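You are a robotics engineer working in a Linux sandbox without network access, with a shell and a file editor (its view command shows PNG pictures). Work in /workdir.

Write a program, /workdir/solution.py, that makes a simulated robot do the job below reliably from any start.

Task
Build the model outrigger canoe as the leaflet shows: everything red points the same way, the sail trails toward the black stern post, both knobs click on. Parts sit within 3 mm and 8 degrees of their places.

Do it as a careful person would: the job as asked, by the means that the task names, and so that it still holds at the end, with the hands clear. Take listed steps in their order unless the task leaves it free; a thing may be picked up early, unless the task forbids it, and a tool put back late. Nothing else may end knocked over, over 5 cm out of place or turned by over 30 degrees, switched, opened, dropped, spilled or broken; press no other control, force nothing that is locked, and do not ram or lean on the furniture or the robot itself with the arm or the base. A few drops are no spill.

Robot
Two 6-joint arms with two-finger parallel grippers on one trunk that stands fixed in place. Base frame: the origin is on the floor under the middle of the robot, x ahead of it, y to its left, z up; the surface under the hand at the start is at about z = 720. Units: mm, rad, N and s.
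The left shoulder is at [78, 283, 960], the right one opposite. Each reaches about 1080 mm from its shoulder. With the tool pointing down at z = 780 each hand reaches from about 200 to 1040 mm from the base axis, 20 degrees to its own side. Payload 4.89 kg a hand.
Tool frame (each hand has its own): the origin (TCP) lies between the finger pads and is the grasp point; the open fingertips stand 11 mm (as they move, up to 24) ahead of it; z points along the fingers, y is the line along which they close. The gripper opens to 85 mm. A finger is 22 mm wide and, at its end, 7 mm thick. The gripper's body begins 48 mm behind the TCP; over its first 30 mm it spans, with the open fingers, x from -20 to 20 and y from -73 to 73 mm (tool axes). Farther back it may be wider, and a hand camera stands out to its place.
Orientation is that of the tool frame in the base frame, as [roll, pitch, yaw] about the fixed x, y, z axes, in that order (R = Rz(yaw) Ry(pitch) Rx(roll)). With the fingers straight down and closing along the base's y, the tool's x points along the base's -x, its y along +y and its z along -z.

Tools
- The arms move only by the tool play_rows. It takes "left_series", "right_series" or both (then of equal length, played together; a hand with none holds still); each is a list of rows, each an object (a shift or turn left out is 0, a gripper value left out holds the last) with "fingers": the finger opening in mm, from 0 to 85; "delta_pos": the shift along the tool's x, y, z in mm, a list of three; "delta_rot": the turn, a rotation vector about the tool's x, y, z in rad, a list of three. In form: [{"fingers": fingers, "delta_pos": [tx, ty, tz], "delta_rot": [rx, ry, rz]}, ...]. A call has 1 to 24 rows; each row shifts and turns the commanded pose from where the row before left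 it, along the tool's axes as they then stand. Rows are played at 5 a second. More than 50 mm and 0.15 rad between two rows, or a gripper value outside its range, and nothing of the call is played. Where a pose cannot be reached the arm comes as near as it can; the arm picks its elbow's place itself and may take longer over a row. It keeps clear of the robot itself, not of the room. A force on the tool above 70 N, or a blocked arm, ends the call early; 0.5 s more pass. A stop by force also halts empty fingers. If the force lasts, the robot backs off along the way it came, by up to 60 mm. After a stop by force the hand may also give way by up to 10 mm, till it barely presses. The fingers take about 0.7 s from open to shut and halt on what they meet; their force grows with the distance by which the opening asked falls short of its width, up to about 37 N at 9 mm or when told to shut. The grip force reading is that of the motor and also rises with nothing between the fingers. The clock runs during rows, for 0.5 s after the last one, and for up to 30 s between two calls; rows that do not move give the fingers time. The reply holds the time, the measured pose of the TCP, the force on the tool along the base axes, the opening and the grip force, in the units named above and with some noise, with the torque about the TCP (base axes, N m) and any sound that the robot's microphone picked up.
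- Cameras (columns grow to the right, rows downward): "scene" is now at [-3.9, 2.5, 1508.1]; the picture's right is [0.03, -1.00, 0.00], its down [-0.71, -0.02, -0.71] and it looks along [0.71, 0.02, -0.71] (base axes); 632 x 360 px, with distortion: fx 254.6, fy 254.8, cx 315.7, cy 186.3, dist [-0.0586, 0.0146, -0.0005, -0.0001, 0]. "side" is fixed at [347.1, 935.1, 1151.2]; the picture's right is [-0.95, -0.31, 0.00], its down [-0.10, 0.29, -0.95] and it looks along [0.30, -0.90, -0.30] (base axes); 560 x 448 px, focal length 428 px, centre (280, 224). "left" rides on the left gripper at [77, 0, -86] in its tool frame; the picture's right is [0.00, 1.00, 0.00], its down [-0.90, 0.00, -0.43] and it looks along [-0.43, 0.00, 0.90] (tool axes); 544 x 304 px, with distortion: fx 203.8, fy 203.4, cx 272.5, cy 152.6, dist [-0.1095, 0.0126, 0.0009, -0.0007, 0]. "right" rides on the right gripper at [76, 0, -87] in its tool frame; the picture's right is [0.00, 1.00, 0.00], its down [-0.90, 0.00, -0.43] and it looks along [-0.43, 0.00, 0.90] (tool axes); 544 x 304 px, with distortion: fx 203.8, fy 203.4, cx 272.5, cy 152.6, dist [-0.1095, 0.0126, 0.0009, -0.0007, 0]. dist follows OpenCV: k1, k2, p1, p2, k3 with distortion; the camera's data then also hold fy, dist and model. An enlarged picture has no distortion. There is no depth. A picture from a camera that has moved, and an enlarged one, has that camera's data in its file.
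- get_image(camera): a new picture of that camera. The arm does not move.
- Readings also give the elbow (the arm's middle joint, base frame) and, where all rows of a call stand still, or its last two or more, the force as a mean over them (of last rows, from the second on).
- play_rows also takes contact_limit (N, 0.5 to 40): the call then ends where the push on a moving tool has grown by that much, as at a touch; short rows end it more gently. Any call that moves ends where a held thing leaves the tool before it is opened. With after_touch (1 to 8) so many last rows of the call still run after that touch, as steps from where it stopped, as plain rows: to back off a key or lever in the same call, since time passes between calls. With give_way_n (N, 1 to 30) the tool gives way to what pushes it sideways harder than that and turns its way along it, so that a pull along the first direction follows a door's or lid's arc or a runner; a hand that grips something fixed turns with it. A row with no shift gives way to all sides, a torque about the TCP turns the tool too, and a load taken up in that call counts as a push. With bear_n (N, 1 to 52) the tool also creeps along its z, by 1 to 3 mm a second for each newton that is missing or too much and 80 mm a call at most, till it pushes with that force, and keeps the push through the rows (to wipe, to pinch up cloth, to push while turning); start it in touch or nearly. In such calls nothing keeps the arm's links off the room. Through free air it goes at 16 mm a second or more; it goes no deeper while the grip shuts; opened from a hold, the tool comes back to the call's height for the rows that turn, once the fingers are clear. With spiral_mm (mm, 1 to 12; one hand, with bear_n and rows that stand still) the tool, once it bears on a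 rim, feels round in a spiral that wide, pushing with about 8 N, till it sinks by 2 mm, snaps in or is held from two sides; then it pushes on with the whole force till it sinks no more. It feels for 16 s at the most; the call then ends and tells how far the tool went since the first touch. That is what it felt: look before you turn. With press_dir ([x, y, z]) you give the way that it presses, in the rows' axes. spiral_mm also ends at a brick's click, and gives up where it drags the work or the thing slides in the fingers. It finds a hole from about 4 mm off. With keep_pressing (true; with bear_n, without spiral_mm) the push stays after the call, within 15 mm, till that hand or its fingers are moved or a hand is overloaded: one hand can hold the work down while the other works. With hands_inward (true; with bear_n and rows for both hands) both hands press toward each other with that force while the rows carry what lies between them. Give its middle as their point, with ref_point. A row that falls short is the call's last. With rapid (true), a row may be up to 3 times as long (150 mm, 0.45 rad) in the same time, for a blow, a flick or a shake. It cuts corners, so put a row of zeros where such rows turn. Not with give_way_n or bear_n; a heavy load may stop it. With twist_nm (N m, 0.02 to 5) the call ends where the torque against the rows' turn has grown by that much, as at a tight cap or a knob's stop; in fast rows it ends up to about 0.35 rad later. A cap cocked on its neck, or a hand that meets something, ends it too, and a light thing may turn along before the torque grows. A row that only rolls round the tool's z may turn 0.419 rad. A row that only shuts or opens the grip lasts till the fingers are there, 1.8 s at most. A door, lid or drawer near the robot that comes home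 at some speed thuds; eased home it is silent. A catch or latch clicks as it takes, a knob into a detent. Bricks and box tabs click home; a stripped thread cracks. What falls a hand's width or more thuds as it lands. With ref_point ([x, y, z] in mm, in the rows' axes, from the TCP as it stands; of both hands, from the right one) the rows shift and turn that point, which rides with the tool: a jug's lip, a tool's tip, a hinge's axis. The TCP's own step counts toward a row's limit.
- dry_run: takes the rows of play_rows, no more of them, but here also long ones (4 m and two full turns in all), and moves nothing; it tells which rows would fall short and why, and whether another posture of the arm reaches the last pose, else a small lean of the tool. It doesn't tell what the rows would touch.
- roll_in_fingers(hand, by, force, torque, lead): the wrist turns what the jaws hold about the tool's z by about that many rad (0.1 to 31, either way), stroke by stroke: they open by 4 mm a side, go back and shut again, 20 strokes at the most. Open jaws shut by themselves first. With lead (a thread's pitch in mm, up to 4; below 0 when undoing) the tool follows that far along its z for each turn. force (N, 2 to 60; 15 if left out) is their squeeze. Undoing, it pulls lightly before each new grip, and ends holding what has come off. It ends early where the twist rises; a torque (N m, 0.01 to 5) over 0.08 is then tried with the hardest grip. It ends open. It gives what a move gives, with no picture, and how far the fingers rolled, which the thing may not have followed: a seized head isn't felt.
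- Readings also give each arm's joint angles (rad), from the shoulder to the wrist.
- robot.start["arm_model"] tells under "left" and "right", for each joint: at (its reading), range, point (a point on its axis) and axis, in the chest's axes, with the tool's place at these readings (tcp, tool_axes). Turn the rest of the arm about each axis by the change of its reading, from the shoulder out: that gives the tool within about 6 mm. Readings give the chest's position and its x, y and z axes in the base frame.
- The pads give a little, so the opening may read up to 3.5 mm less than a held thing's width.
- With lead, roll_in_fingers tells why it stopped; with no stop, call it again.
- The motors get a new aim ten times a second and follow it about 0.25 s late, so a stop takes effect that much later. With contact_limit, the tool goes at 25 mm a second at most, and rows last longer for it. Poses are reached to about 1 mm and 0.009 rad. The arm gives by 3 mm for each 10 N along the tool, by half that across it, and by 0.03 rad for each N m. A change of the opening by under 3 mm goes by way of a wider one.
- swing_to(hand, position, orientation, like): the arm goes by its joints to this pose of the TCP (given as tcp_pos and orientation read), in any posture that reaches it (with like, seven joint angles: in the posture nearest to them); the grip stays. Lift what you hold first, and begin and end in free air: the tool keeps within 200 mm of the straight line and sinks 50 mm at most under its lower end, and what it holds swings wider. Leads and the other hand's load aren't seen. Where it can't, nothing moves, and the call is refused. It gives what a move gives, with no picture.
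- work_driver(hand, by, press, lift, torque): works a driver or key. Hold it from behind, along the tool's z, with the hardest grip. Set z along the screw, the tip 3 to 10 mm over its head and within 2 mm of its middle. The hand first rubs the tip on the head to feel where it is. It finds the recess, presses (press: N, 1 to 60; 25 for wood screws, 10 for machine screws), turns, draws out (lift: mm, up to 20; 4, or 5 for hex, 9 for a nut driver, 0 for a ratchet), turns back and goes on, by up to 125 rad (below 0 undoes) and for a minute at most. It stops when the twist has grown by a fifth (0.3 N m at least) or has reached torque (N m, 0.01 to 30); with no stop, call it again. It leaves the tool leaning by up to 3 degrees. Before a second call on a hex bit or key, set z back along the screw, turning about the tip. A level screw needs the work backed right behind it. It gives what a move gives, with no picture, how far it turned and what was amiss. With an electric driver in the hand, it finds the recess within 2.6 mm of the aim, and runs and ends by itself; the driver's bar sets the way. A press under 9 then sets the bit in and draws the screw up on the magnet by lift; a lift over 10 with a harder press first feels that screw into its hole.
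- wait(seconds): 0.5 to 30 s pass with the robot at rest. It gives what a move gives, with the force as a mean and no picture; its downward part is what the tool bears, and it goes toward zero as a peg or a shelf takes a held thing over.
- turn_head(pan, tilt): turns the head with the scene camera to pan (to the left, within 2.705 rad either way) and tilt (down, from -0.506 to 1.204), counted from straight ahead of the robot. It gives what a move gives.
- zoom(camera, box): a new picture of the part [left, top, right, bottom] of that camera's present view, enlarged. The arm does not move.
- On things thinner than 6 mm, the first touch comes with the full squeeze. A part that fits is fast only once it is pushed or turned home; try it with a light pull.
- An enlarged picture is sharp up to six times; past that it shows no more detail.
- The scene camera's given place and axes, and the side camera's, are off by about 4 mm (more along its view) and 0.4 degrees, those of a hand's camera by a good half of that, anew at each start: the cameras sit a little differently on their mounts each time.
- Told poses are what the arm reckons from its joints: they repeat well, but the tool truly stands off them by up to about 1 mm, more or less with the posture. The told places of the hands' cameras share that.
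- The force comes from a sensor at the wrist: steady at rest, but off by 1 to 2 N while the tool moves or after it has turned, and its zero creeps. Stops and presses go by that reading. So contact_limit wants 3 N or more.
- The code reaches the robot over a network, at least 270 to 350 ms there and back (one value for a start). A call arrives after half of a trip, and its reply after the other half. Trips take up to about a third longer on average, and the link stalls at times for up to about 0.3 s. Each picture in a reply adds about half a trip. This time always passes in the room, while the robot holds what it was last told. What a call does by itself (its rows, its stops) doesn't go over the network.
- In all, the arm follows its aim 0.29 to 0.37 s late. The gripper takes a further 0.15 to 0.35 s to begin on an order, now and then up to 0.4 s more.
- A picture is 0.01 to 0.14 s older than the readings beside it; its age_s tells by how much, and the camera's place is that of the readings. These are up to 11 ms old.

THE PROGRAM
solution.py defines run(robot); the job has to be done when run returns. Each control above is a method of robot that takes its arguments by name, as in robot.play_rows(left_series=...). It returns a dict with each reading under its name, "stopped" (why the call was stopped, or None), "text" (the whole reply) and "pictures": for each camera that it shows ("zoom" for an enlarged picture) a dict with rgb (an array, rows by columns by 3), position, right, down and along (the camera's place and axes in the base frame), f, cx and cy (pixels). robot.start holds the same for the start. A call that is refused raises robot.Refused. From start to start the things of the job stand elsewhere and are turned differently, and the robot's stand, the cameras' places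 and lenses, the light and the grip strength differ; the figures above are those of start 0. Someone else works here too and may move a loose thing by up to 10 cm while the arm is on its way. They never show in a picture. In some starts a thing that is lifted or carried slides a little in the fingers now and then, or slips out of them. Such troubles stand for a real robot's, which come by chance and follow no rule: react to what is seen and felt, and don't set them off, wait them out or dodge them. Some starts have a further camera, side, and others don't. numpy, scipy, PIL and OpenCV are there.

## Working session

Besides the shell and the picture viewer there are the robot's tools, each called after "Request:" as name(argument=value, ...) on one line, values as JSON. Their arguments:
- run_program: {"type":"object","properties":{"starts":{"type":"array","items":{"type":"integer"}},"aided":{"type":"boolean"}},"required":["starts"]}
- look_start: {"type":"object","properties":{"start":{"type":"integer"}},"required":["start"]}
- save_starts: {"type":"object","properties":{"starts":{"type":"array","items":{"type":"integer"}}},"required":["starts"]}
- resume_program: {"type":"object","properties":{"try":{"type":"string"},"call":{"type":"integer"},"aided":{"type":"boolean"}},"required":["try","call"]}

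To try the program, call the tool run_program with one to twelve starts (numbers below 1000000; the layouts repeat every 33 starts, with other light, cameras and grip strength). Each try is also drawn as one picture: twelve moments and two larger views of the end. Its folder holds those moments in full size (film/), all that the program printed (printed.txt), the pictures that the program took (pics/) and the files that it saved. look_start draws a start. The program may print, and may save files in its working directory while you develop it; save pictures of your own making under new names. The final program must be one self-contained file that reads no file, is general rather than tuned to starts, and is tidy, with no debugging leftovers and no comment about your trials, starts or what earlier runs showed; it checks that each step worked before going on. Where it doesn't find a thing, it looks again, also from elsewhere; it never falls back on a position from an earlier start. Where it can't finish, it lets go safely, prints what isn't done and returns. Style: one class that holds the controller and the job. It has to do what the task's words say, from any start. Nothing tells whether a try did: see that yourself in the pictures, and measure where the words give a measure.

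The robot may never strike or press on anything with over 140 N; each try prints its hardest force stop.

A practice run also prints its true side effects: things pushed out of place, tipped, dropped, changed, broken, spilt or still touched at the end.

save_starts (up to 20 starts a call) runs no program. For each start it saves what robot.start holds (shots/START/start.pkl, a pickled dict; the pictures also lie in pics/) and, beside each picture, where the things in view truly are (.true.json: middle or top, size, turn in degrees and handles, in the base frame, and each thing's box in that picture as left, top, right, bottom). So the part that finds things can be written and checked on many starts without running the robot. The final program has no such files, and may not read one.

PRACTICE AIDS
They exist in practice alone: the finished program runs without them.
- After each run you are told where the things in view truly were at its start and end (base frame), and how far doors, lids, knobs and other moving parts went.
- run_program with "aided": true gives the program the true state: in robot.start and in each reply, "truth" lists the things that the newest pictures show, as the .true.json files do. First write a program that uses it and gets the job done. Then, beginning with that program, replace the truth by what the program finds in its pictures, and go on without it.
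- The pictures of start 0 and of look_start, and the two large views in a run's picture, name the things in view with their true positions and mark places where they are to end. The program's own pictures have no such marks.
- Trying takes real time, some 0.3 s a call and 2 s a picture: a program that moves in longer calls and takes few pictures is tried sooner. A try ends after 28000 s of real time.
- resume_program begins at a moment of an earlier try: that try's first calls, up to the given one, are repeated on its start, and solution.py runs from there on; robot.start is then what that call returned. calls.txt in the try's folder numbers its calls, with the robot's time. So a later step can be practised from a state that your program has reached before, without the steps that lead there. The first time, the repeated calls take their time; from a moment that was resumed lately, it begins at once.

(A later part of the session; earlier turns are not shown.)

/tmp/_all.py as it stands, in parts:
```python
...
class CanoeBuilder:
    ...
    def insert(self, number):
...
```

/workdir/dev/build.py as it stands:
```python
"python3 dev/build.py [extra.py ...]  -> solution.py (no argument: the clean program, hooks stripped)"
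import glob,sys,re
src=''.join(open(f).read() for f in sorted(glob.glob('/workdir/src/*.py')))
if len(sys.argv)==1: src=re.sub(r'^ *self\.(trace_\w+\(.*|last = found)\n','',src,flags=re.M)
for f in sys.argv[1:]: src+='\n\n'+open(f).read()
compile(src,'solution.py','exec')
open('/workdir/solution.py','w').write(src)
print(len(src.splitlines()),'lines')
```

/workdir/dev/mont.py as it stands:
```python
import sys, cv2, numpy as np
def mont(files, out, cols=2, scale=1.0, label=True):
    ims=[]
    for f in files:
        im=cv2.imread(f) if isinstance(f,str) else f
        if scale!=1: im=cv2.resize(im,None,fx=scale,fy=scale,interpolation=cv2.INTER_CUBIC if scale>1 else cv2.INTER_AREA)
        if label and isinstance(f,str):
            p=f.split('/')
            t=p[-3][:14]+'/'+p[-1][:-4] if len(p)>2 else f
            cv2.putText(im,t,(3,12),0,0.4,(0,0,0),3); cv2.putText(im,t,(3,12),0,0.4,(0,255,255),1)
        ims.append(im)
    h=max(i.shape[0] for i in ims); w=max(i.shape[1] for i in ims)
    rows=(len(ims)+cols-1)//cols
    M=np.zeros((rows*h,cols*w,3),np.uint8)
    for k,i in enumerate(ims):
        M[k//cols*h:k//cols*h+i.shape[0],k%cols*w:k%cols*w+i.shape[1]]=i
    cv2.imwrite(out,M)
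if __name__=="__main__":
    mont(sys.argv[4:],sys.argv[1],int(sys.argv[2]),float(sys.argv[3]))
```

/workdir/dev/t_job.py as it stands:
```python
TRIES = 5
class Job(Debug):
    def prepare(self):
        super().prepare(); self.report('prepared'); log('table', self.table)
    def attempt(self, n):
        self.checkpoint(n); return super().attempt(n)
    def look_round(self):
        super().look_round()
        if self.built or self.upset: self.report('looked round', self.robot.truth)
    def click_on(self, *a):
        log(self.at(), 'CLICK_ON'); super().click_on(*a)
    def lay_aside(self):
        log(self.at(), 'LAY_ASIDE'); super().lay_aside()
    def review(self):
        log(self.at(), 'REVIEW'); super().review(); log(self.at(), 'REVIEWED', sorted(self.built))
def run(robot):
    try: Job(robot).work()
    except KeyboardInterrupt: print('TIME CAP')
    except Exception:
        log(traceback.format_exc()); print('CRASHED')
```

View /tmp/m.png

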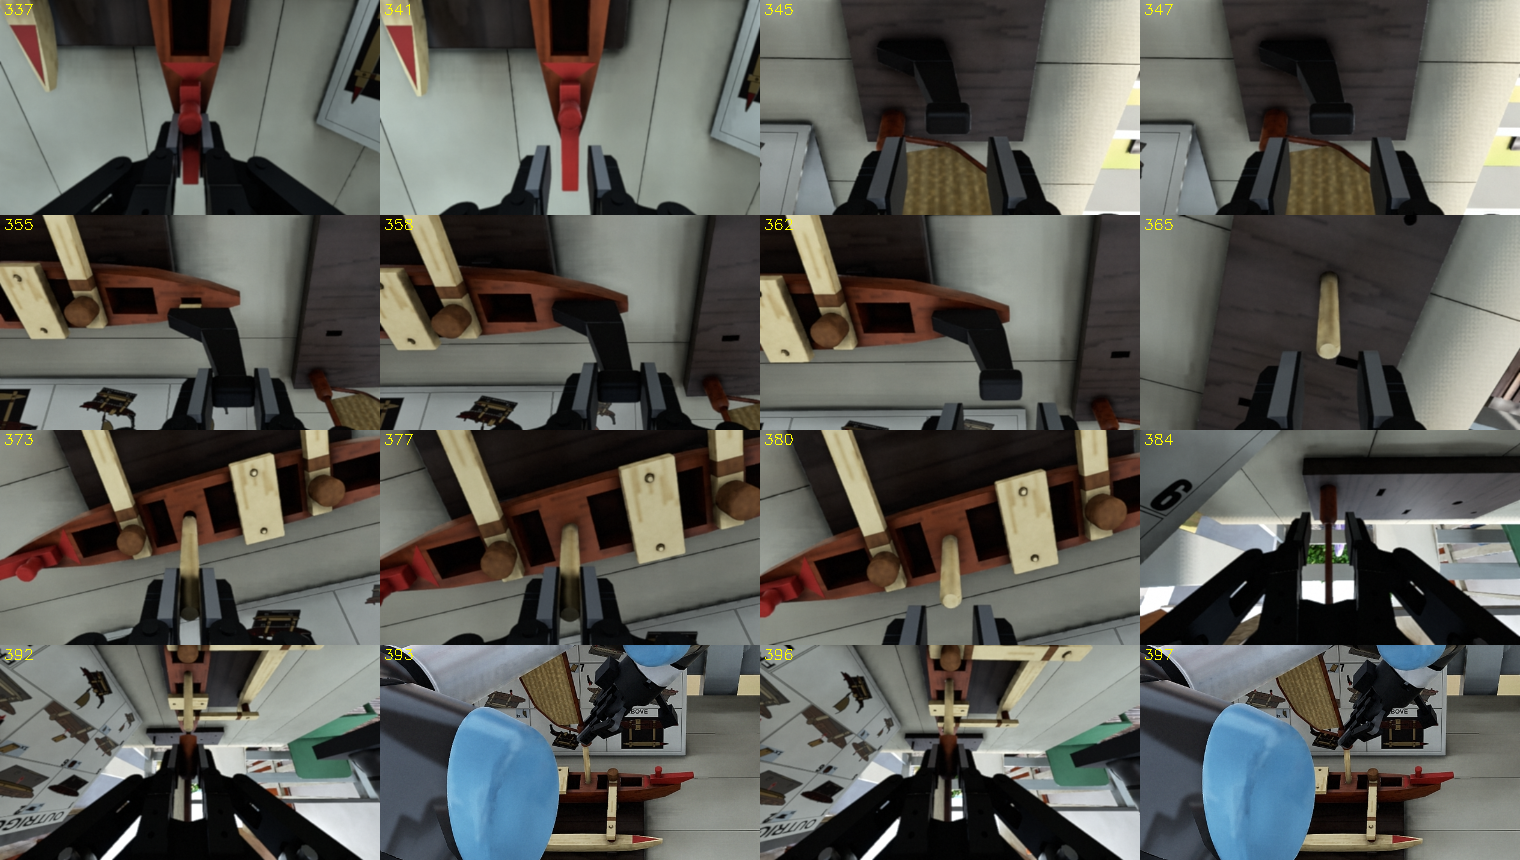

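```bash
cd /workdir && cat > dev/pp.py <<'E'
import sys; sys.path.insert(0,'/workdir/dev')
from mont import mont
import cv2,glob,os
run,a,b,cols,w=sys.argv[1],*map(int,sys.argv[2:6])
ims=[]
fs=sorted(glob.glob(f'/workdir/runs/{run}/pics/*_zoom.png'),key=lambda f:int(os.path.basename(f).split('_')[0]))
for f in fs:
    n=int(os.path.basename(f).split('_')[0])
    if a<=n<=b:
        im=cv2.imread(f); im=cv2.resize(im,(w,w*9//16),interpolation=cv2.INTER_AREA); cv2.putText(im,str(n),(3,14),0,.5,(0,255,255),1); ims.append(im)
mont(ims,'/tmp/m.png',cols)
E
python3 dev/pp.py 022_start31 400 452 5 330
```

```text
(no output)
```

View /tmp/m.png

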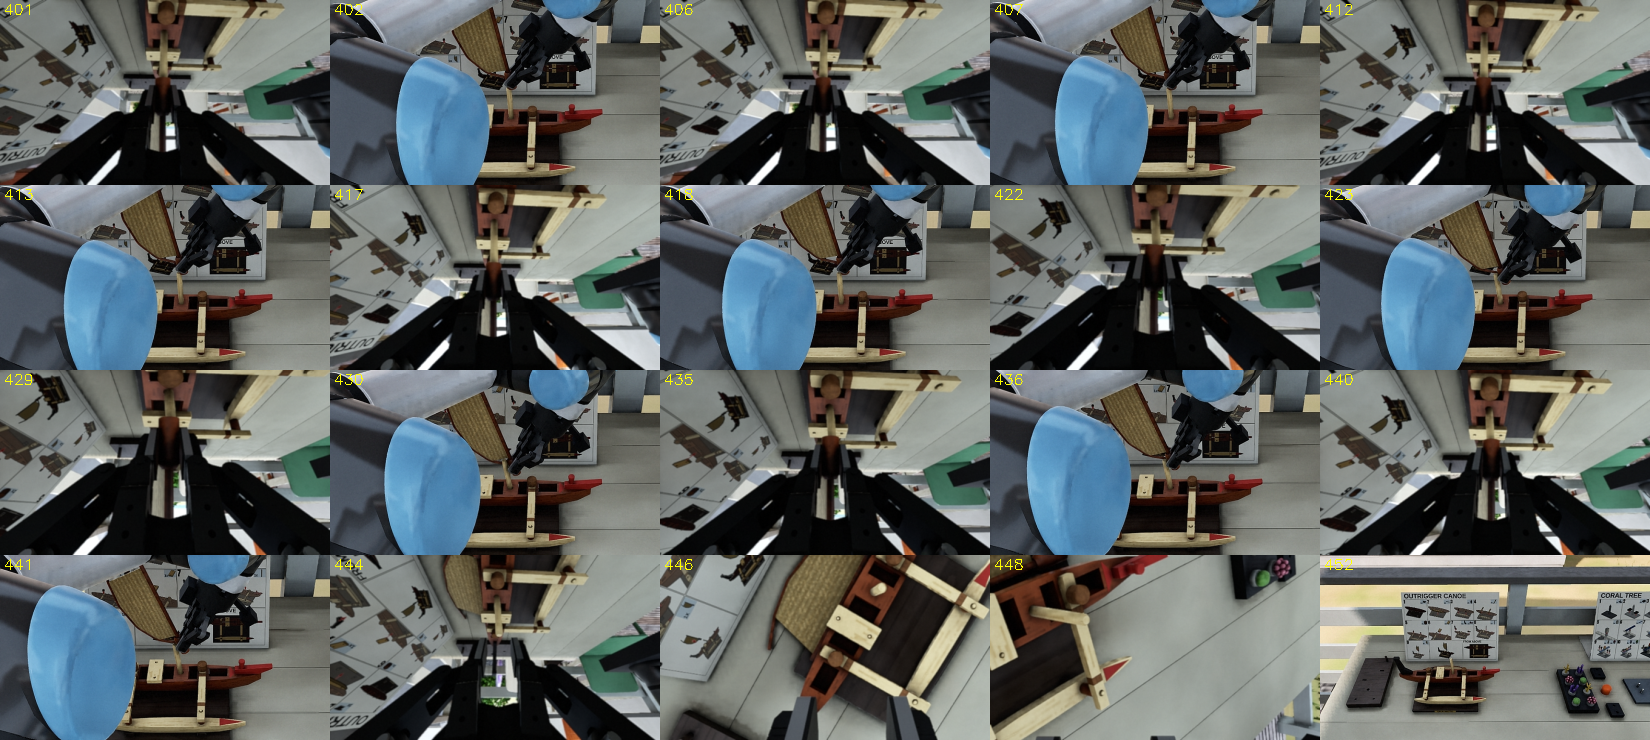

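```bash
cd /workdir && python3 - <<'E'
import sys; sys.path.insert(0,'dev')
from mont import mont
import cv2
ims=[]
for n in (393,397,407,413,418,423,430,441):
    im=cv2.imread(f'runs/022_start31/pics/{n}_zoom.png'); h,w=im.shape[:2]
    im=im[int(h*.05):int(h*.8),int(w*.33):int(w*.68)]
    im=((im/255.)**.7*255).astype('uint8')
    im=cv2.resize(im,None,fx=1.8,fy=1.8,interpolation=cv2.INTER_CUBIC); cv2.putText(im,str(n),(3,14),0,.5,(0,255,255),1); ims.append(im)
print(h,w)
mont(ims,'/tmp/m.png',4)
E
```

```text
357 632
```

View /tmp/m.png

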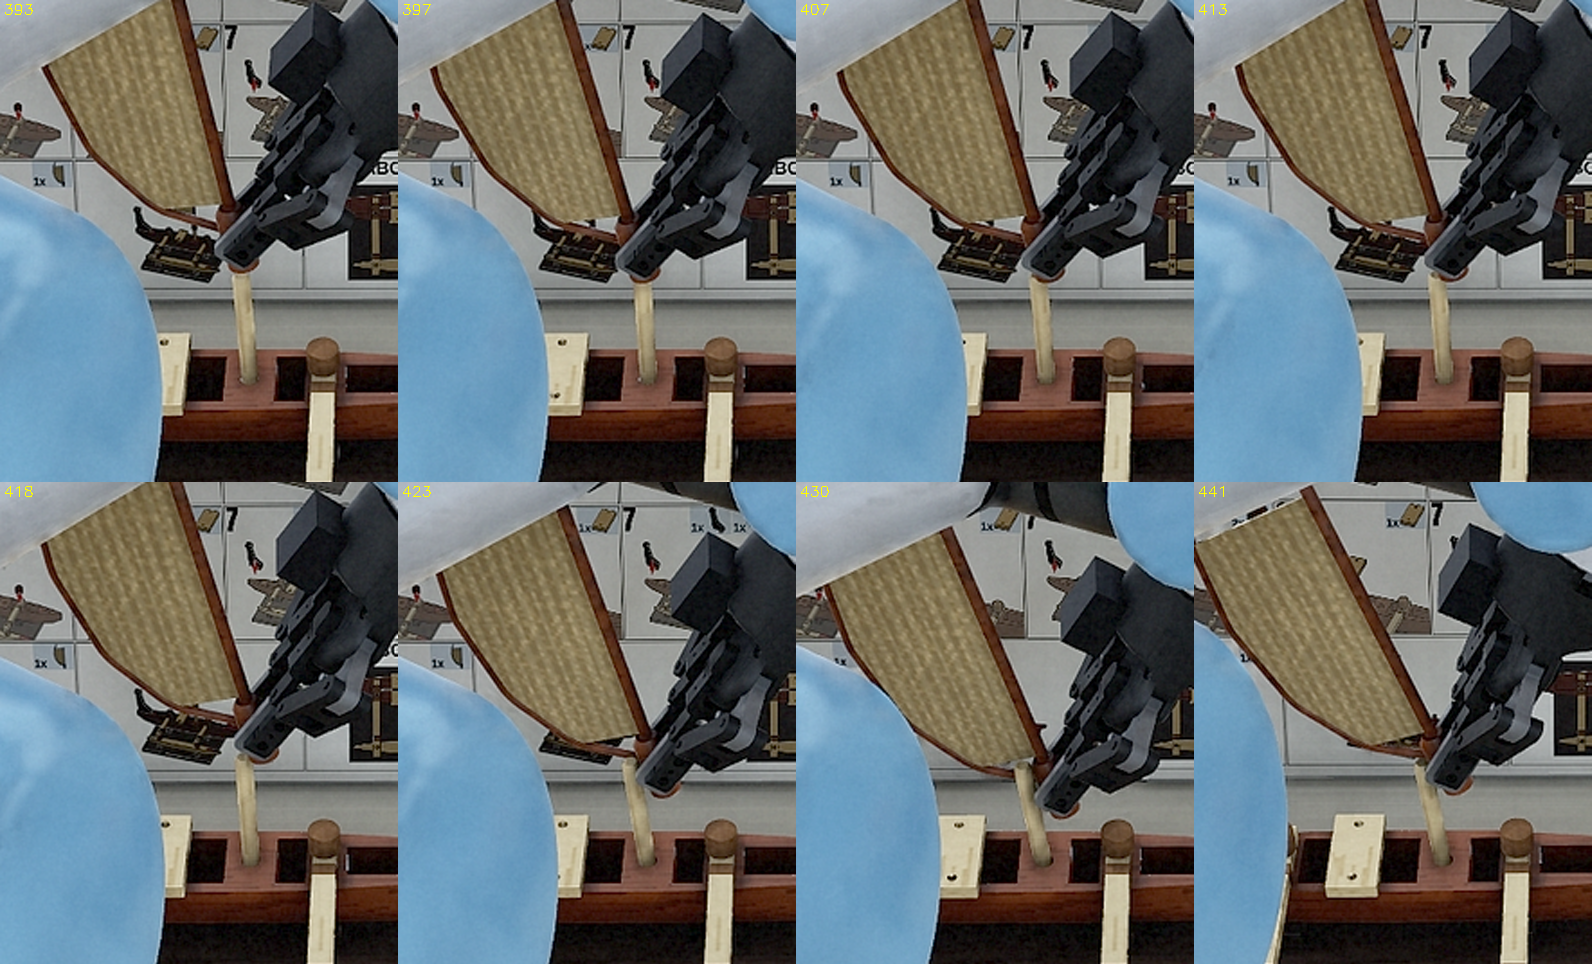

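```bash
cd /workdir && cat src/20_vision.py
```

```text
    # ------------------------------------------------------------ pictures

    @staticmethod
    def make_view(picture, pose, blinds):
        """A picture as lightness, yellowness and redness, with its camera and what hides it."""
        level = cv2.GaussianBlur(picture["rgb"].astype(np.float32), (0, 0), 0.7) / 255
        red, green, blue = cv2.split(np.log((level + 0.06) / (1.2 - level)))
        tint = cv2.merge([(red + green + blue) / 3, (red + green) / 2 - blue, red - green])
        return SimpleNamespace(level=level, tint=tint, pose=pose, f=picture["f"], votes=None, known=None,
                               centre=np.array([picture["cx"], picture["cy"]]) - 0.5,
                               size=np.array(tint.shape[1::-1]), blinds=blinds)

    @staticmethod
    def project(view, points):
        local = (points - view.pose[:3, 3]) @ view.pose[:3, :3]
        return local[..., :2] / np.maximum(local[..., 2:], 1) * view.f + view.centre

    @staticmethod
    def rays(view, pixels):
        local = np.c_[(pixels - view.centre) / view.f, np.ones(len(pixels))]
        return unit(local @ view.pose[:3, :3].T)

    def in_picture(self, view, points):
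        pixels = self.project(view, points)
        return ((pixels > 0) & (pixels < view.size - 1)).all(-1)

    def on_level(self, view, pixels, height):
        eye, rays = view.pose[:3, 3], self.rays(view, np.atleast_2d(pixels))
        return eye + rays * (height - eye[2]) / np.minimum(rays[:, 2:], -0.01)

    def detail_of(self, view):
        """How many pixels a mm of the table takes up in the middle of a view."""
        return view.f / norm(self.on_level(view, view.size / 2, self.table)[0] - view.pose[:3, 3])

    def trace(self, view, pixels, bodies):
        """Distance, colour and normal of what these pixels should show of (shape, pose) bodies."""
        rays = self.rays(view, pixels)
        depth, colour = np.full(len(rays), 1e5), np.full(len(rays), TABLE)
        normal = np.tile(Z, (len(rays), 1))
        for shape, pose in bodies:
            eye, local = apply(inv(pose), view.pose[:3, 3]), rays @ pose[:3, :3]
            for piece in shape:
                drawn = self.project(view, apply(pose, piece.points))
                near = np.flatnonzero(((pixels > drawn.min(0)) & (pixels < drawn.max(0))).all(1))
                if not len(near):
                    continue
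                slope = local[near] @ piece.planes[:, :3].T + 1e-12
                reach = -(piece.planes[:, :3] @ eye + piece.planes[:, 3] + 0.005) / slope
                entries = np.where(slope < 0, reach, 0)
                entry = entries.max(1)
                hit = (entry < np.where(slope > 0, reach, 1e9).min(1)) & (entry < depth[near])
                depth[near[hit]], colour[near[hit]] = entry[hit], piece.colour
                normal[near[hit]] = piece.planes[entries[hit].argmax(1), :3] @ pose[:3, :3].T
        return depth, colour, normal

    def outline(self, view, shape, pose, others):
        """Points along the shape's edges that this view should show, with the colours beside."""
        eye = np.r_[apply(inv(pose), view.pose[:3, 3]), 1]
        edges = []
        for piece in shape:
            first, second = (piece.planes @ eye > 0)[piece.faces].T
            edges.append(piece.edges[(first != second) | (first & piece.sharp)])
        edges = apply(pose, np.concatenate(edges))
        along = np.diff(self.project(view, edges), axis=1)[:, 0]
        lengths = np.minimum(norm(along, axis=1), 1500) + 1e-6
        ends = np.cumsum(lengths)
        ticks = np.arange(0.5, ends[-1], np.clip(ends[-1] / 300, 1, 3))
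        edge = np.searchsorted(ends, ticks)
        share = ((ends[edge] - ticks) / lengths[edge])[:, None]
        points = edges[edge, 0] * share + edges[edge, 1] * (1 - share)
        pixels = self.project(view, points)
        keep = np.flatnonzero(((pixels > 4) & (pixels < view.size - 5)).all(1))
        keep = keep[::len(keep) // 900 + 1]
        points, pixels, across = points[keep], pixels[keep], unit(along[edge[keep]][:, ::-1] * (1, -1))
        probes = np.concatenate([pixels, pixels - across, pixels + across])
        depth, colour, normal = (np.split(found, 3) for found in self.trace(
            view, probes, [(shape, pose), *others, *view.blinds]))
        crease = ((normal[1] * normal[2]).sum(1) < 0.6) | (abs(depth[1] - depth[2]) > 8)
        keep = ((depth[0] > norm(points - view.pose[:3, 3], axis=1) - 0.4)
                & ((colour[1] != colour[2]) | crease) & (colour[1] != UNSEEN) & (colour[2] != UNSEEN))
        return points[keep], pixels[keep], across[keep], colour[1][keep], colour[2][keep]

    def edge_evidence(self, view, shape, pose, others, pivot, reach):
        """For each edge point: how it moves with the pose, and where across it edges are seen.

        The offsets run from -reach to reach pixels, in half pixels.
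        """
        points, pixels, across, before, after = self.outline(view, shape, pose, others)
        if not len(points):
            return None
        offsets = np.arange(-2 * reach - 6, 2 * reach + 7) / 2
        line = pixels[:, None] + offsets[:, None] * across[:, None]
        sideways = 1.2 * across[:, None, ::-1] * (1, -1)

        def sample(image, shift):
            return cv2.remap(image, (line + shift).astype(np.float32), None, cv2.INTER_LINEAR,
                             borderMode=cv2.BORDER_REPLICATE)

        strips = [sample(view.level, shift) for shift in (-sideways, 0, sideways)]
        level = sum(strips) / 3
        slope = norm(ndimage.gaussian_filter1d(level, 1.2, axis=1, order=1), axis=2) * 2
        skew = norm(strips[2] - strips[0], axis=2) / 2.4
        left, mid, right = slope[:, 5:-7], slope[:, 6:-6], slope[:, 7:-5]
        strength = np.tanh(slope / (0.012 + 0.03 * level.mean(2))) * slope ** 2 / (
            slope ** 2 + 2 * skew ** 2 + 1e-9)
        tint = sample(view.tint, 0)
        expected = (TINT[after] - TINT[before]) * (0.3, 1, 1)
        step = (tint[:, 10:-2] - tint[:, 2:-10]) * (0.3, 1, 1)
        agreement = np.einsum("nkc,nc->nk", step, expected) / (
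            (expected ** 2).sum(1, keepdims=True) + 0.1)
        peaks = ((mid >= left) & (mid > right)) * strength[:, 6:-6] * np.clip(0.5 + 1.5 * agreement, 0, 1)
        places = offsets[6:-6] + np.clip((right - left) / (2 * mid - left - right + 1e-9), -1, 1) / 4
        arms = points - pivot[:3, 3]
        motions = [*pivot[:3, :3].T, *(np.cross(axis, arms) for axis in pivot[:3, :3].T)]
        lever = np.stack([((self.project(view, points + 1e-3 * motion) - pixels) * across).sum(1) * 1e3
                          for motion in motions], 1)
        return lever, peaks, places, np.where(before == after, 0.5, 1.0)

    def best_shift(self, lever, peaks, spread):
        """The change of pose, within about twice the spread, that lays most points on edges."""
        rows = np.arange(0, len(peaks), len(peaks) // 350 + 1)
        lever, peaks = lever[rows] * spread, peaks[rows]
        middle, index = peaks.shape[1] // 2, np.arange(len(rows))
        width = 2 * np.sqrt((lever ** 2).sum(1).mean())
        leaders, scale = np.zeros((1, 6)), 1.2
        while scale == 1.2 or scale * width > 1.2:
            blur = max(scale * width / 7, 1.5)
            field = ndimage.gaussian_filter1d(
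                ndimage.maximum_filter1d(peaks, 2 * int(blur) + 1, axis=1), blur / 1.5, axis=1)
            field[:, [0, -1]] = 0
            tries = leaders[self.random.integers(len(leaders), size=2500)]
            tries = np.r_[leaders, tries + scale * self.random.normal(size=tries.shape)]
            cells = np.clip(np.rint(2 * tries @ lever.T).astype(int) + middle, 0, 2 * middle)
            merit = field[index, cells].mean(1) - 0.004 * (tries ** 2).sum(1)
            leaders, scale = tries[np.argsort(-merit)[:12]], scale * 0.35
        return leaders[0] * spread

    def fit(self, views, shape, pose, spread, others=(), pivot=None):
        """Moves the pose until the shape's edges lie on those in the views.

        spread holds the pose's uncertainty along and about the pivot's axes. The result gives
        the pose, the share of the edge points that were found and how many were looked for.
        """
        spread = np.array(spread, float)
        pivot = frame(apply(pose, middle_of(shape))) if pivot is None else pivot
        radius = norm(apply(pose, corners_of(shape)) - pivot[:3, 3], axis=1).mean()
        scale = max(view.f / norm(view.pose[:3, 3] - apply(pose, middle_of(shape))) for view in views)
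        play = 2.5 * scale * np.hypot(spread[:3].max(), spread[3:].max() * radius)
        change, found = np.zeros(6), SimpleNamespace(pose=pose, support=0.0, count=0)
        for share in (1, 0.25, 0) if play > 16 else (1, 0):
            reach = int(np.clip(play * share, 4, 110))
            evidence = [self.edge_evidence(view, shape, found.pose, others, pivot @ frame(change[:3]), reach)
                        for view in views]
            if not any(evidence):
                return SimpleNamespace(pose=pose, support=0.0, count=0)
            lever, peaks, places, worth = map(np.concatenate, zip(*filter(None, evidence)))
            step = self.best_shift(lever, peaks, spread * share) if share else np.zeros(6)
            index = np.arange(len(lever))
            for slack in (1.6, 1.2, 1.0, 1.0):
                nearness = peaks * np.exp(-0.5 * ((places - (lever @ step)[:, None]) / slack) ** 2)
                nearest = nearness.argmax(1)
                trust = nearness[index, nearest] * worth * min(1, 15 / len(lever)) / (0.07 + (0.22 * scale) ** 2)
                step = np.linalg.solve(lever.T * trust @ lever + np.diag(spread ** -2),
                                       lever.T * trust @ places[index, nearest] - change / spread ** 2)
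            change += step
            found = SimpleNamespace(pose=pivot @ frame(change[:3], change[3:]) @ inv(pivot) @ pose,
                                    support=nearness.max(1).sum() / worth.sum(), count=len(lever))
        return found
```

```bash
cd /workdir && python3 dev/build.py dev/dbg.py dev/t_job.py
```

```text
2157 lines
```

Request:
run_program(starts=[31,21,26,64,97,59], aided=true)

```text
start 31: the program ran to its end; ended at 1904 s after 710 calls; force stops 1, the hardest at 79 N; side effects: none; picture: runs/023_start31/film.png
truly, at the start (base frame, mm): outrigger float middle [701.0, -259.0, 731.0], turned 173.0 degrees; strut middle [1002.0, 381.0, 743.0], turned -156.0 degrees; boom middle [588.0, -180.0, 725.0], turned -95.0 degrees; strut middle [820.0, 299.0, 743.0], turned -163.0 degrees; boom middle [817.0, 3.0, 725.0], turned -169.0 degrees; canoe seat middle [827.0, -120.0, 724.0], turned 108.0 degrees; prow board middle [458.0, 362.0, 726.0], turned -139.0 degrees; stern post middle [796.0, 430.0, 779.0], turned -89.0 degrees; mast middle [685.0, 442.0, 777.0], turned -89.0 degrees; sail middle [855.0, 449.0, 855.0], turned -89.0 degrees; boom knob middle [587.0, -117.0, 728.0], turned -25.0 degrees; boom knob middle [899.0, -167.0, 728.0], turned 23.0 degrees; parts block middle [745.0, 444.0, 746.0], turned -89.0 degrees; canoe hull middle [685.0, 120.0, 764.0], turned -90.0 degrees; green coral middle [609.0, -367.0, 749.0], turned -90.0 degrees; purple coral middle [663.0, -368.0, 757.0], turned -90.0 degrees
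truly, at the end (base frame, mm): outrigger float middle [700.0, 80.0, 755.0], turned -80.0 degrees; strut middle [684.0, 169.0, 777.0], turned -154.0 degrees; boom middle [741.0, 179.0, 793.0], turned 100.0 degrees; strut middle [709.0, 31.0, 777.0], turned 177.0 degrees; boom middle [765.0, 41.0, 793.0], turned 100.0 degrees; canoe seat middle [805.0, 146.0, 792.0], turned 100.0 degrees; prow board middle [839.0, -51.0, 798.0], turned -81.0 degrees; stern post middle [851.0, 344.0, 735.0], turned 17.0 degrees; mast middle [814.0, 95.0, 816.0], turned -121.0 degrees; sail middle [890.0, 227.0, 759.0], turned -176.0 degrees; boom knob middle [797.0, 189.0, 807.0], turned 51.0 degrees; boom knob middle [821.0, 51.0, 807.0], turned -75.0 degrees; leaflet middle [974.0, 120.0, 853.0], turned -90.0 degrees; canoe hull middle [760.0, 112.0, 764.0], turned -80.0 degrees; parts block middle [745.0, 444.0, 746.0], turned -89.0 degrees; ballast weight middle [590.0, -515.0, 728.0], turned -90.0 degrees
the sail is jammed
the left hand was stopped in row 11 (left hand): the force on the tool passed its limit at 79 N (the readings are from after the stop); the commanded pose is now the measured one
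the left hand fell short
the left hand fell short
no sail is to be seen
the canoe is not where it was
the canoe is not where it was
the canoe is not where it was
the canoe is not where it was
the canoe is not where it was
the canoe is not where it was
the canoe is not where it was
the canoe is not where it was
the canoe is not where it was
the canoe is not where it was
the canoe is not where it was
TIME CAP

start 21: the program ran to its end; ended at 883 s after 384 calls; force stops 0; side effects: none; picture: runs/023_start21/film.png
truly, at the start (base frame, mm): outrigger float middle [728.0, -301.0, 731.0], turned 5.0 degrees; strut middle [824.0, 294.0, 743.0], turned 82.0 degrees; boom middle [544.0, -169.0, 725.0], turned -83.0 degrees; strut middle [610.0, 89.0, 743.0], turned -86.0 degrees; boom middle [873.0, -210.0, 725.0], turned 122.0 degrees; canoe seat middle [1061.0, -232.0, 724.0], turned 112.0 degrees; prow board middle [883.0, 192.0, 726.0], turned 82.0 degrees; stern post middle [855.0, 385.0, 779.0], turned -94.0 degrees; mast middle [746.0, 408.0, 777.0], turned -94.0 degrees; sail middle [916.0, 398.0, 855.0], turned -94.0 degrees; boom knob middle [781.0, -362.0, 728.0], turned 36.0 degrees; boom knob middle [921.0, -330.0, 728.0], turned -129.0 degrees; parts block middle [806.0, 403.0, 746.0], turned -94.0 degrees; green coral middle [659.0, -417.0, 749.0], turned -90.0 degrees; purple coral middle [713.0, -418.0, 757.0], turned -90.0 degrees
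truly, at the end (base frame, mm): outrigger float middle [670.0, 50.0, 755.0], turned -90.0 degrees; strut middle [671.0, 140.0, 777.0], turned 73.0 degrees; boom middle [728.0, 140.0, 793.0], turned -90.0 degrees; strut middle [671.0, 0.0, 777.0], turned -101.0 degrees; boom middle [728.0, 0.0, 793.0], turned 90.0 degrees; canoe seat middle [785.0, 96.0, 792.0], turned 90.0 degrees; prow board middle [786.0, -104.0, 798.0], turned -90.0 degrees; stern post middle [785.0, 235.0, 825.0], turned -90.0 degrees; mast middle [785.0, 46.0, 817.0], turned -123.0 degrees; sail middle [788.0, 95.0, 948.0], turned -92.0 degrees; boom knob middle [785.0, 0.0, 807.0], turned 131.0 degrees; boom knob middle [785.0, 140.0, 807.0], turned -147.0 degrees; ballast weight middle [640.0, -565.0, 728.0], turned -90.0 degrees; pink coral middle [659.0, -473.0, 753.0], turned -90.0 degrees; green coral middle [659.0, -417.0, 749.0], turned -90.0 degrees; yellow coral middle [713.0, -473.0, 761.0], turned -40.0 degrees
the prow board does not go home
the canoe is built

start 26: the program ran to its end; ended at 817 s after 322 calls; force stops 0; side effects: none; picture: runs/023_start26/film.png
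truly, at the start (base frame, mm): outrigger float middle [602.0, -392.0, 731.0], turned -178.0 degrees; strut middle [913.0, 84.0, 743.0], turned -118.0 degrees; boom middle [944.0, -457.0, 725.0], turned -5.0 degrees; strut middle [924.0, 148.0, 743.0], turned 37.0 degrees; boom middle [581.0, -248.0, 725.0], turned 167.0 degrees; canoe seat middle [927.0, -214.0, 724.0], turned -78.0 degrees; prow board middle [1063.0, 193.0, 726.0], turned -123.0 degrees; stern post middle [767.0, 242.0, 779.0], turned -91.0 degrees; mast middle [657.0, 259.0, 777.0], turned -91.0 degrees; sail middle [827.0, 259.0, 855.0], turned -91.0 degrees; boom knob middle [833.0, -426.0, 728.0], turned -24.0 degrees; boom knob middle [760.0, -302.0, 728.0], turned 126.0 degrees; canoe hull middle [785.0, -80.0, 764.0], turned -90.0 degrees; parts block middle [717.0, 258.0, 746.0], turned -91.0 degrees
truly, at the end (base frame, mm): outrigger float middle [720.0, -100.0, 755.0], turned -90.0 degrees; strut middle [720.0, -10.0, 777.0], turned 154.0 degrees; boom middle [778.0, -150.0, 793.0], turned 90.0 degrees; strut middle [721.0, -150.0, 777.0], turned 8.0 degrees; boom middle [778.0, -10.0, 793.0], turned 90.0 degrees; canoe seat middle [835.0, -54.0, 792.0], turned -90.0 degrees; prow board middle [835.0, -254.0, 798.0], turned -90.0 degrees; stern post middle [836.0, 85.0, 825.0], turned -90.0 degrees; mast middle [836.0, -104.0, 817.0], turned -120.0 degrees; sail middle [836.0, -55.0, 948.0], turned -90.0 degrees; boom knob middle [835.0, -150.0, 807.0], turned 10.0 degrees; boom knob middle [835.0, -10.0, 807.0], turned 59.0 degrees; pink coral middle [709.0, -623.0, 753.0], turned -90.0 degrees; green coral middle [709.0, -567.0, 749.0], turned -90.0 degrees; ballast weight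 middle [690.0, -715.0, 728.0], turned -90.0 degrees; yellow coral middle [763.0, -623.0, 761.0], turned -40.0 degrees
the canoe is built

start 64: the program ran to its end; ended at 1904 s after 716 calls; force stops 0; side effects: none; picture: runs/023_start64/film.png
truly, at the start (base frame, mm): outrigger float middle [701.0, -259.0, 731.0], turned 173.0 degrees; strut middle [1002.0, 381.0, 743.0], turned -156.0 degrees; boom middle [588.0, -180.0, 725.0], turned -95.0 degrees; strut middle [820.0, 299.0, 743.0], turned -163.0 degrees; boom middle [817.0, 3.0, 725.0], turned -169.0 degrees; canoe seat middle [827.0, -120.0, 724.0], turned 108.0 degrees; prow board middle [458.0, 362.0, 726.0], turned -139.0 degrees; stern post middle [796.0, 430.0, 779.0], turned -89.0 degrees; mast middle [685.0, 442.0, 777.0], turned -89.0 degrees; sail middle [855.0, 449.0, 855.0], turned -89.0 degrees; boom knob middle [587.0, -117.0, 728.0], turned -25.0 degrees; boom knob middle [899.0, -167.0, 728.0], turned 23.0 degrees; parts block middle [745.0, 444.0, 746.0], turned -89.0 degrees; canoe hull middle [685.0, 120.0, 764.0], turned -90.0 degrees; green coral middle [609.0, -367.0, 749.0], turned -90.0 degrees; purple coral middle [663.0, -368.0, 757.0], turned -90.0 degrees
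truly, at the end (base frame, mm): outrigger float middle [491.0, 13.0, 755.0], turned -103.0 degrees; strut middle [510.0, 101.0, 777.0], turned -176.0 degrees; boom middle [566.0, 88.0, 793.0], turned -102.0 degrees; strut middle [480.0, -36.0, 777.0], turned 153.0 degrees; boom middle [536.0, -48.0, 793.0], turned 77.0 degrees; canoe seat middle [613.0, 33.0, 792.0], turned 78.0 degrees; prow board middle [569.0, -162.0, 798.0], turned -103.0 degrees; stern post middle [717.0, 338.0, 726.0], turned -77.0 degrees; mast middle [603.0, -19.0, 817.0], turned -162.0 degrees; sail middle [652.0, -29.0, 948.0], turned 175.0 degrees; boom knob middle [623.0, 76.0, 807.0], turned 109.0 degrees; boom knob middle [592.0, -61.0, 807.0], turned -72.0 degrees; parts block middle [746.0, 444.0, 746.0], turned -88.0 degrees; canoe hull middle [559.0, 19.0, 764.0], turned -102.0 degrees; ballast weight middle [590.0, -515.0, 728.0], turned -90.0 degrees; pink coral middle [609.0, -423.0, 753.0], turned -90.0 degrees
the sail is jammed
no sail is to be seen
the canoe is not where it was
the canoe is not where it was
the canoe is not where it was
the canoe is not where it was
the canoe is not where it was
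the canoe is not where it was
the canoe is not where it was
the canoe is not where it was
the canoe is not where it was
the canoe is not where it was
the canoe is not where it was
no sail is to be seen
TIME CAP

start 97: the program ran to its end; ended at 1911 s after 707 calls; force stops 2, the hardest at 70 N; side effects: canoe sail on the floor; canoe mast is still touched; picture: runs/023_start97/film.png
truly, at the start (base frame, mm): outrigger float middle [701.0, -259.0, 731.0], turned 173.0 degrees; strut middle [1002.0, 381.0, 743.0], turned -156.0 degrees; boom middle [588.0, -180.0, 725.0], turned -95.0 degrees; strut middle [820.0, 299.0, 743.0], turned -163.0 degrees; boom middle [817.0, 3.0, 725.0], turned -169.0 degrees; canoe seat middle [827.0, -120.0, 724.0], turned 108.0 degrees; prow board middle [458.0, 362.0, 726.0], turned -139.0 degrees; stern post middle [796.0, 430.0, 779.0], turned -89.0 degrees; mast middle [685.0, 442.0, 777.0], turned -89.0 degrees; sail middle [855.0, 449.0, 855.0], turned -89.0 degrees; boom knob middle [587.0, -117.0, 728.0], turned -25.0 degrees; boom knob middle [899.0, -167.0, 728.0], turned 23.0 degrees; canoe hull middle [685.0, 120.0, 764.0], turned -90.0 degrees; parts block middle [745.0, 444.0, 746.0], turned -89.0 degrees; green coral middle [609.0, -367.0, 749.0], turned -90.0 degrees; purple coral middle [663.0, -368.0, 757.0], turned -90.0 degrees
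truly, at the end (base frame, mm): outrigger float middle [386.0, 8.0, 755.0], turned -150.0 degrees; strut middle [464.0, 52.0, 777.0], turned 106.0 degrees; boom middle [493.0, 2.0, 793.0], turned -150.0 degrees; strut middle [343.0, -17.0, 777.0], turned 106.0 degrees; boom middle [372.0, -67.0, 793.0], turned 30.0 degrees; canoe seat middle [484.0, -69.0, 792.0], turned 30.0 degrees; prow board middle [172.0, 97.0, 52.0], turned 111.0 degrees; stern post middle [834.0, 83.0, 726.0], turned -162.0 degrees; mast middle [97.0, 35.0, 145.0], turned 15.0 degrees; sail middle [242.0, 101.0, 32.0], turned 35.0 degrees; boom knob middle [522.0, -47.0, 807.0], turned 44.0 degrees; boom knob middle [401.0, -117.0, 807.0], turned -74.0 degrees; canoe hull middle [436.0, -39.0, 764.0], turned -150.0 degrees; ballast weight middle [590.0, -515.0, 728.0], turned -90.0 degrees; pink coral middle [609.0, -423.0, 753.0], turned -90.0 degrees; top knob middle [690.0, -515.0, 737.0], turned -90.0 degrees
the sail is jammed
the left hand was stopped in row 10 (left hand): the force on the tool passed its limit at 70 N (the readings are from after the stop); the commanded pose is now the measured one
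the right hand was stopped in row 11 (right hand): the force on the tool passed its limit at 70 N (the readings are from after the stop); the commanded pose is now the measured one
no sail is to be seen
the canoe is not where it was
the canoe is not where it was
the canoe is not where it was
the canoe is not where it was
the canoe is not where it was
the canoe is not where it was
the canoe is not where it was
the canoe is not where it was
the canoe is not where it was
the canoe is not where it was
the canoe is not where it was
the left hand was stopped in row 14 (left hand): the arm was blocked; the commanded pose is now the measured one
no sail is to be seen
the right hand was stopped in row 4 (right hand): the arm was blocked (hand on something outside); the commanded pose is now the measured one
TIME CAP

start 59: the program ran to its end; ended at 801 s after 343 calls; force stops 0; side effects: none; picture: runs/023_start59/film.png
truly, at the start (base frame, mm): outrigger float middle [602.0, -392.0, 731.0], turned -178.0 degrees; strut middle [913.0, 84.0, 743.0], turned -118.0 degrees; boom middle [944.0, -457.0, 725.0], turned -5.0 degrees; strut middle [924.0, 148.0, 743.0], turned 37.0 degrees; boom middle [581.0, -248.0, 725.0], turned 167.0 degrees; canoe seat middle [927.0, -214.0, 724.0], turned -78.0 degrees; prow board middle [1063.0, 193.0, 726.0], turned -123.0 degrees; stern post middle [767.0, 242.0, 779.0], turned -91.0 degrees; mast middle [657.0, 259.0, 777.0], turned -91.0 degrees; sail middle [827.0, 259.0, 855.0], turned -91.0 degrees; boom knob middle [833.0, -426.0, 728.0], turned -24.0 degrees; boom knob middle [760.0, -302.0, 728.0], turned 126.0 degrees; parts block middle [717.0, 258.0, 746.0], turned -91.0 degrees
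truly, at the end (base frame, mm): outrigger float middle [720.0, -100.0, 755.0], turned -90.0 degrees; strut middle [720.0, -9.0, 777.0], turned 152.0 degrees; boom middle [778.0, -150.0, 793.0], turned 90.0 degrees; strut middle [720.0, -150.0, 777.0], turned 11.0 degrees; boom middle [778.0, -9.0, 793.0], turned 90.0 degrees; canoe seat middle [835.0, -54.0, 792.0], turned -90.0 degrees; prow board middle [835.0, -254.0, 798.0], turned -90.0 degrees; stern post middle [835.0, 85.0, 825.0], turned -90.0 degrees; mast middle [835.0, -104.0, 817.0], turned -120.0 degrees; sail middle [833.0, -55.0, 948.0], turned -90.0 degrees; boom knob middle [835.0, -150.0, 807.0], turned 7.0 degrees; boom knob middle [835.0, -10.0, 807.0], turned 30.0 degrees; pink coral middle [709.0, -623.0, 753.0], turned -90.0 degrees; green coral middle [709.0, -567.0, 749.0], turned -90.0 degrees; ballast weight middle [690.0, -715.0, 728.0], turned -90.0 degrees; yellow coral middle [763.0, -623.0, 761.0], turned -40.0 degrees
the canoe is built
```

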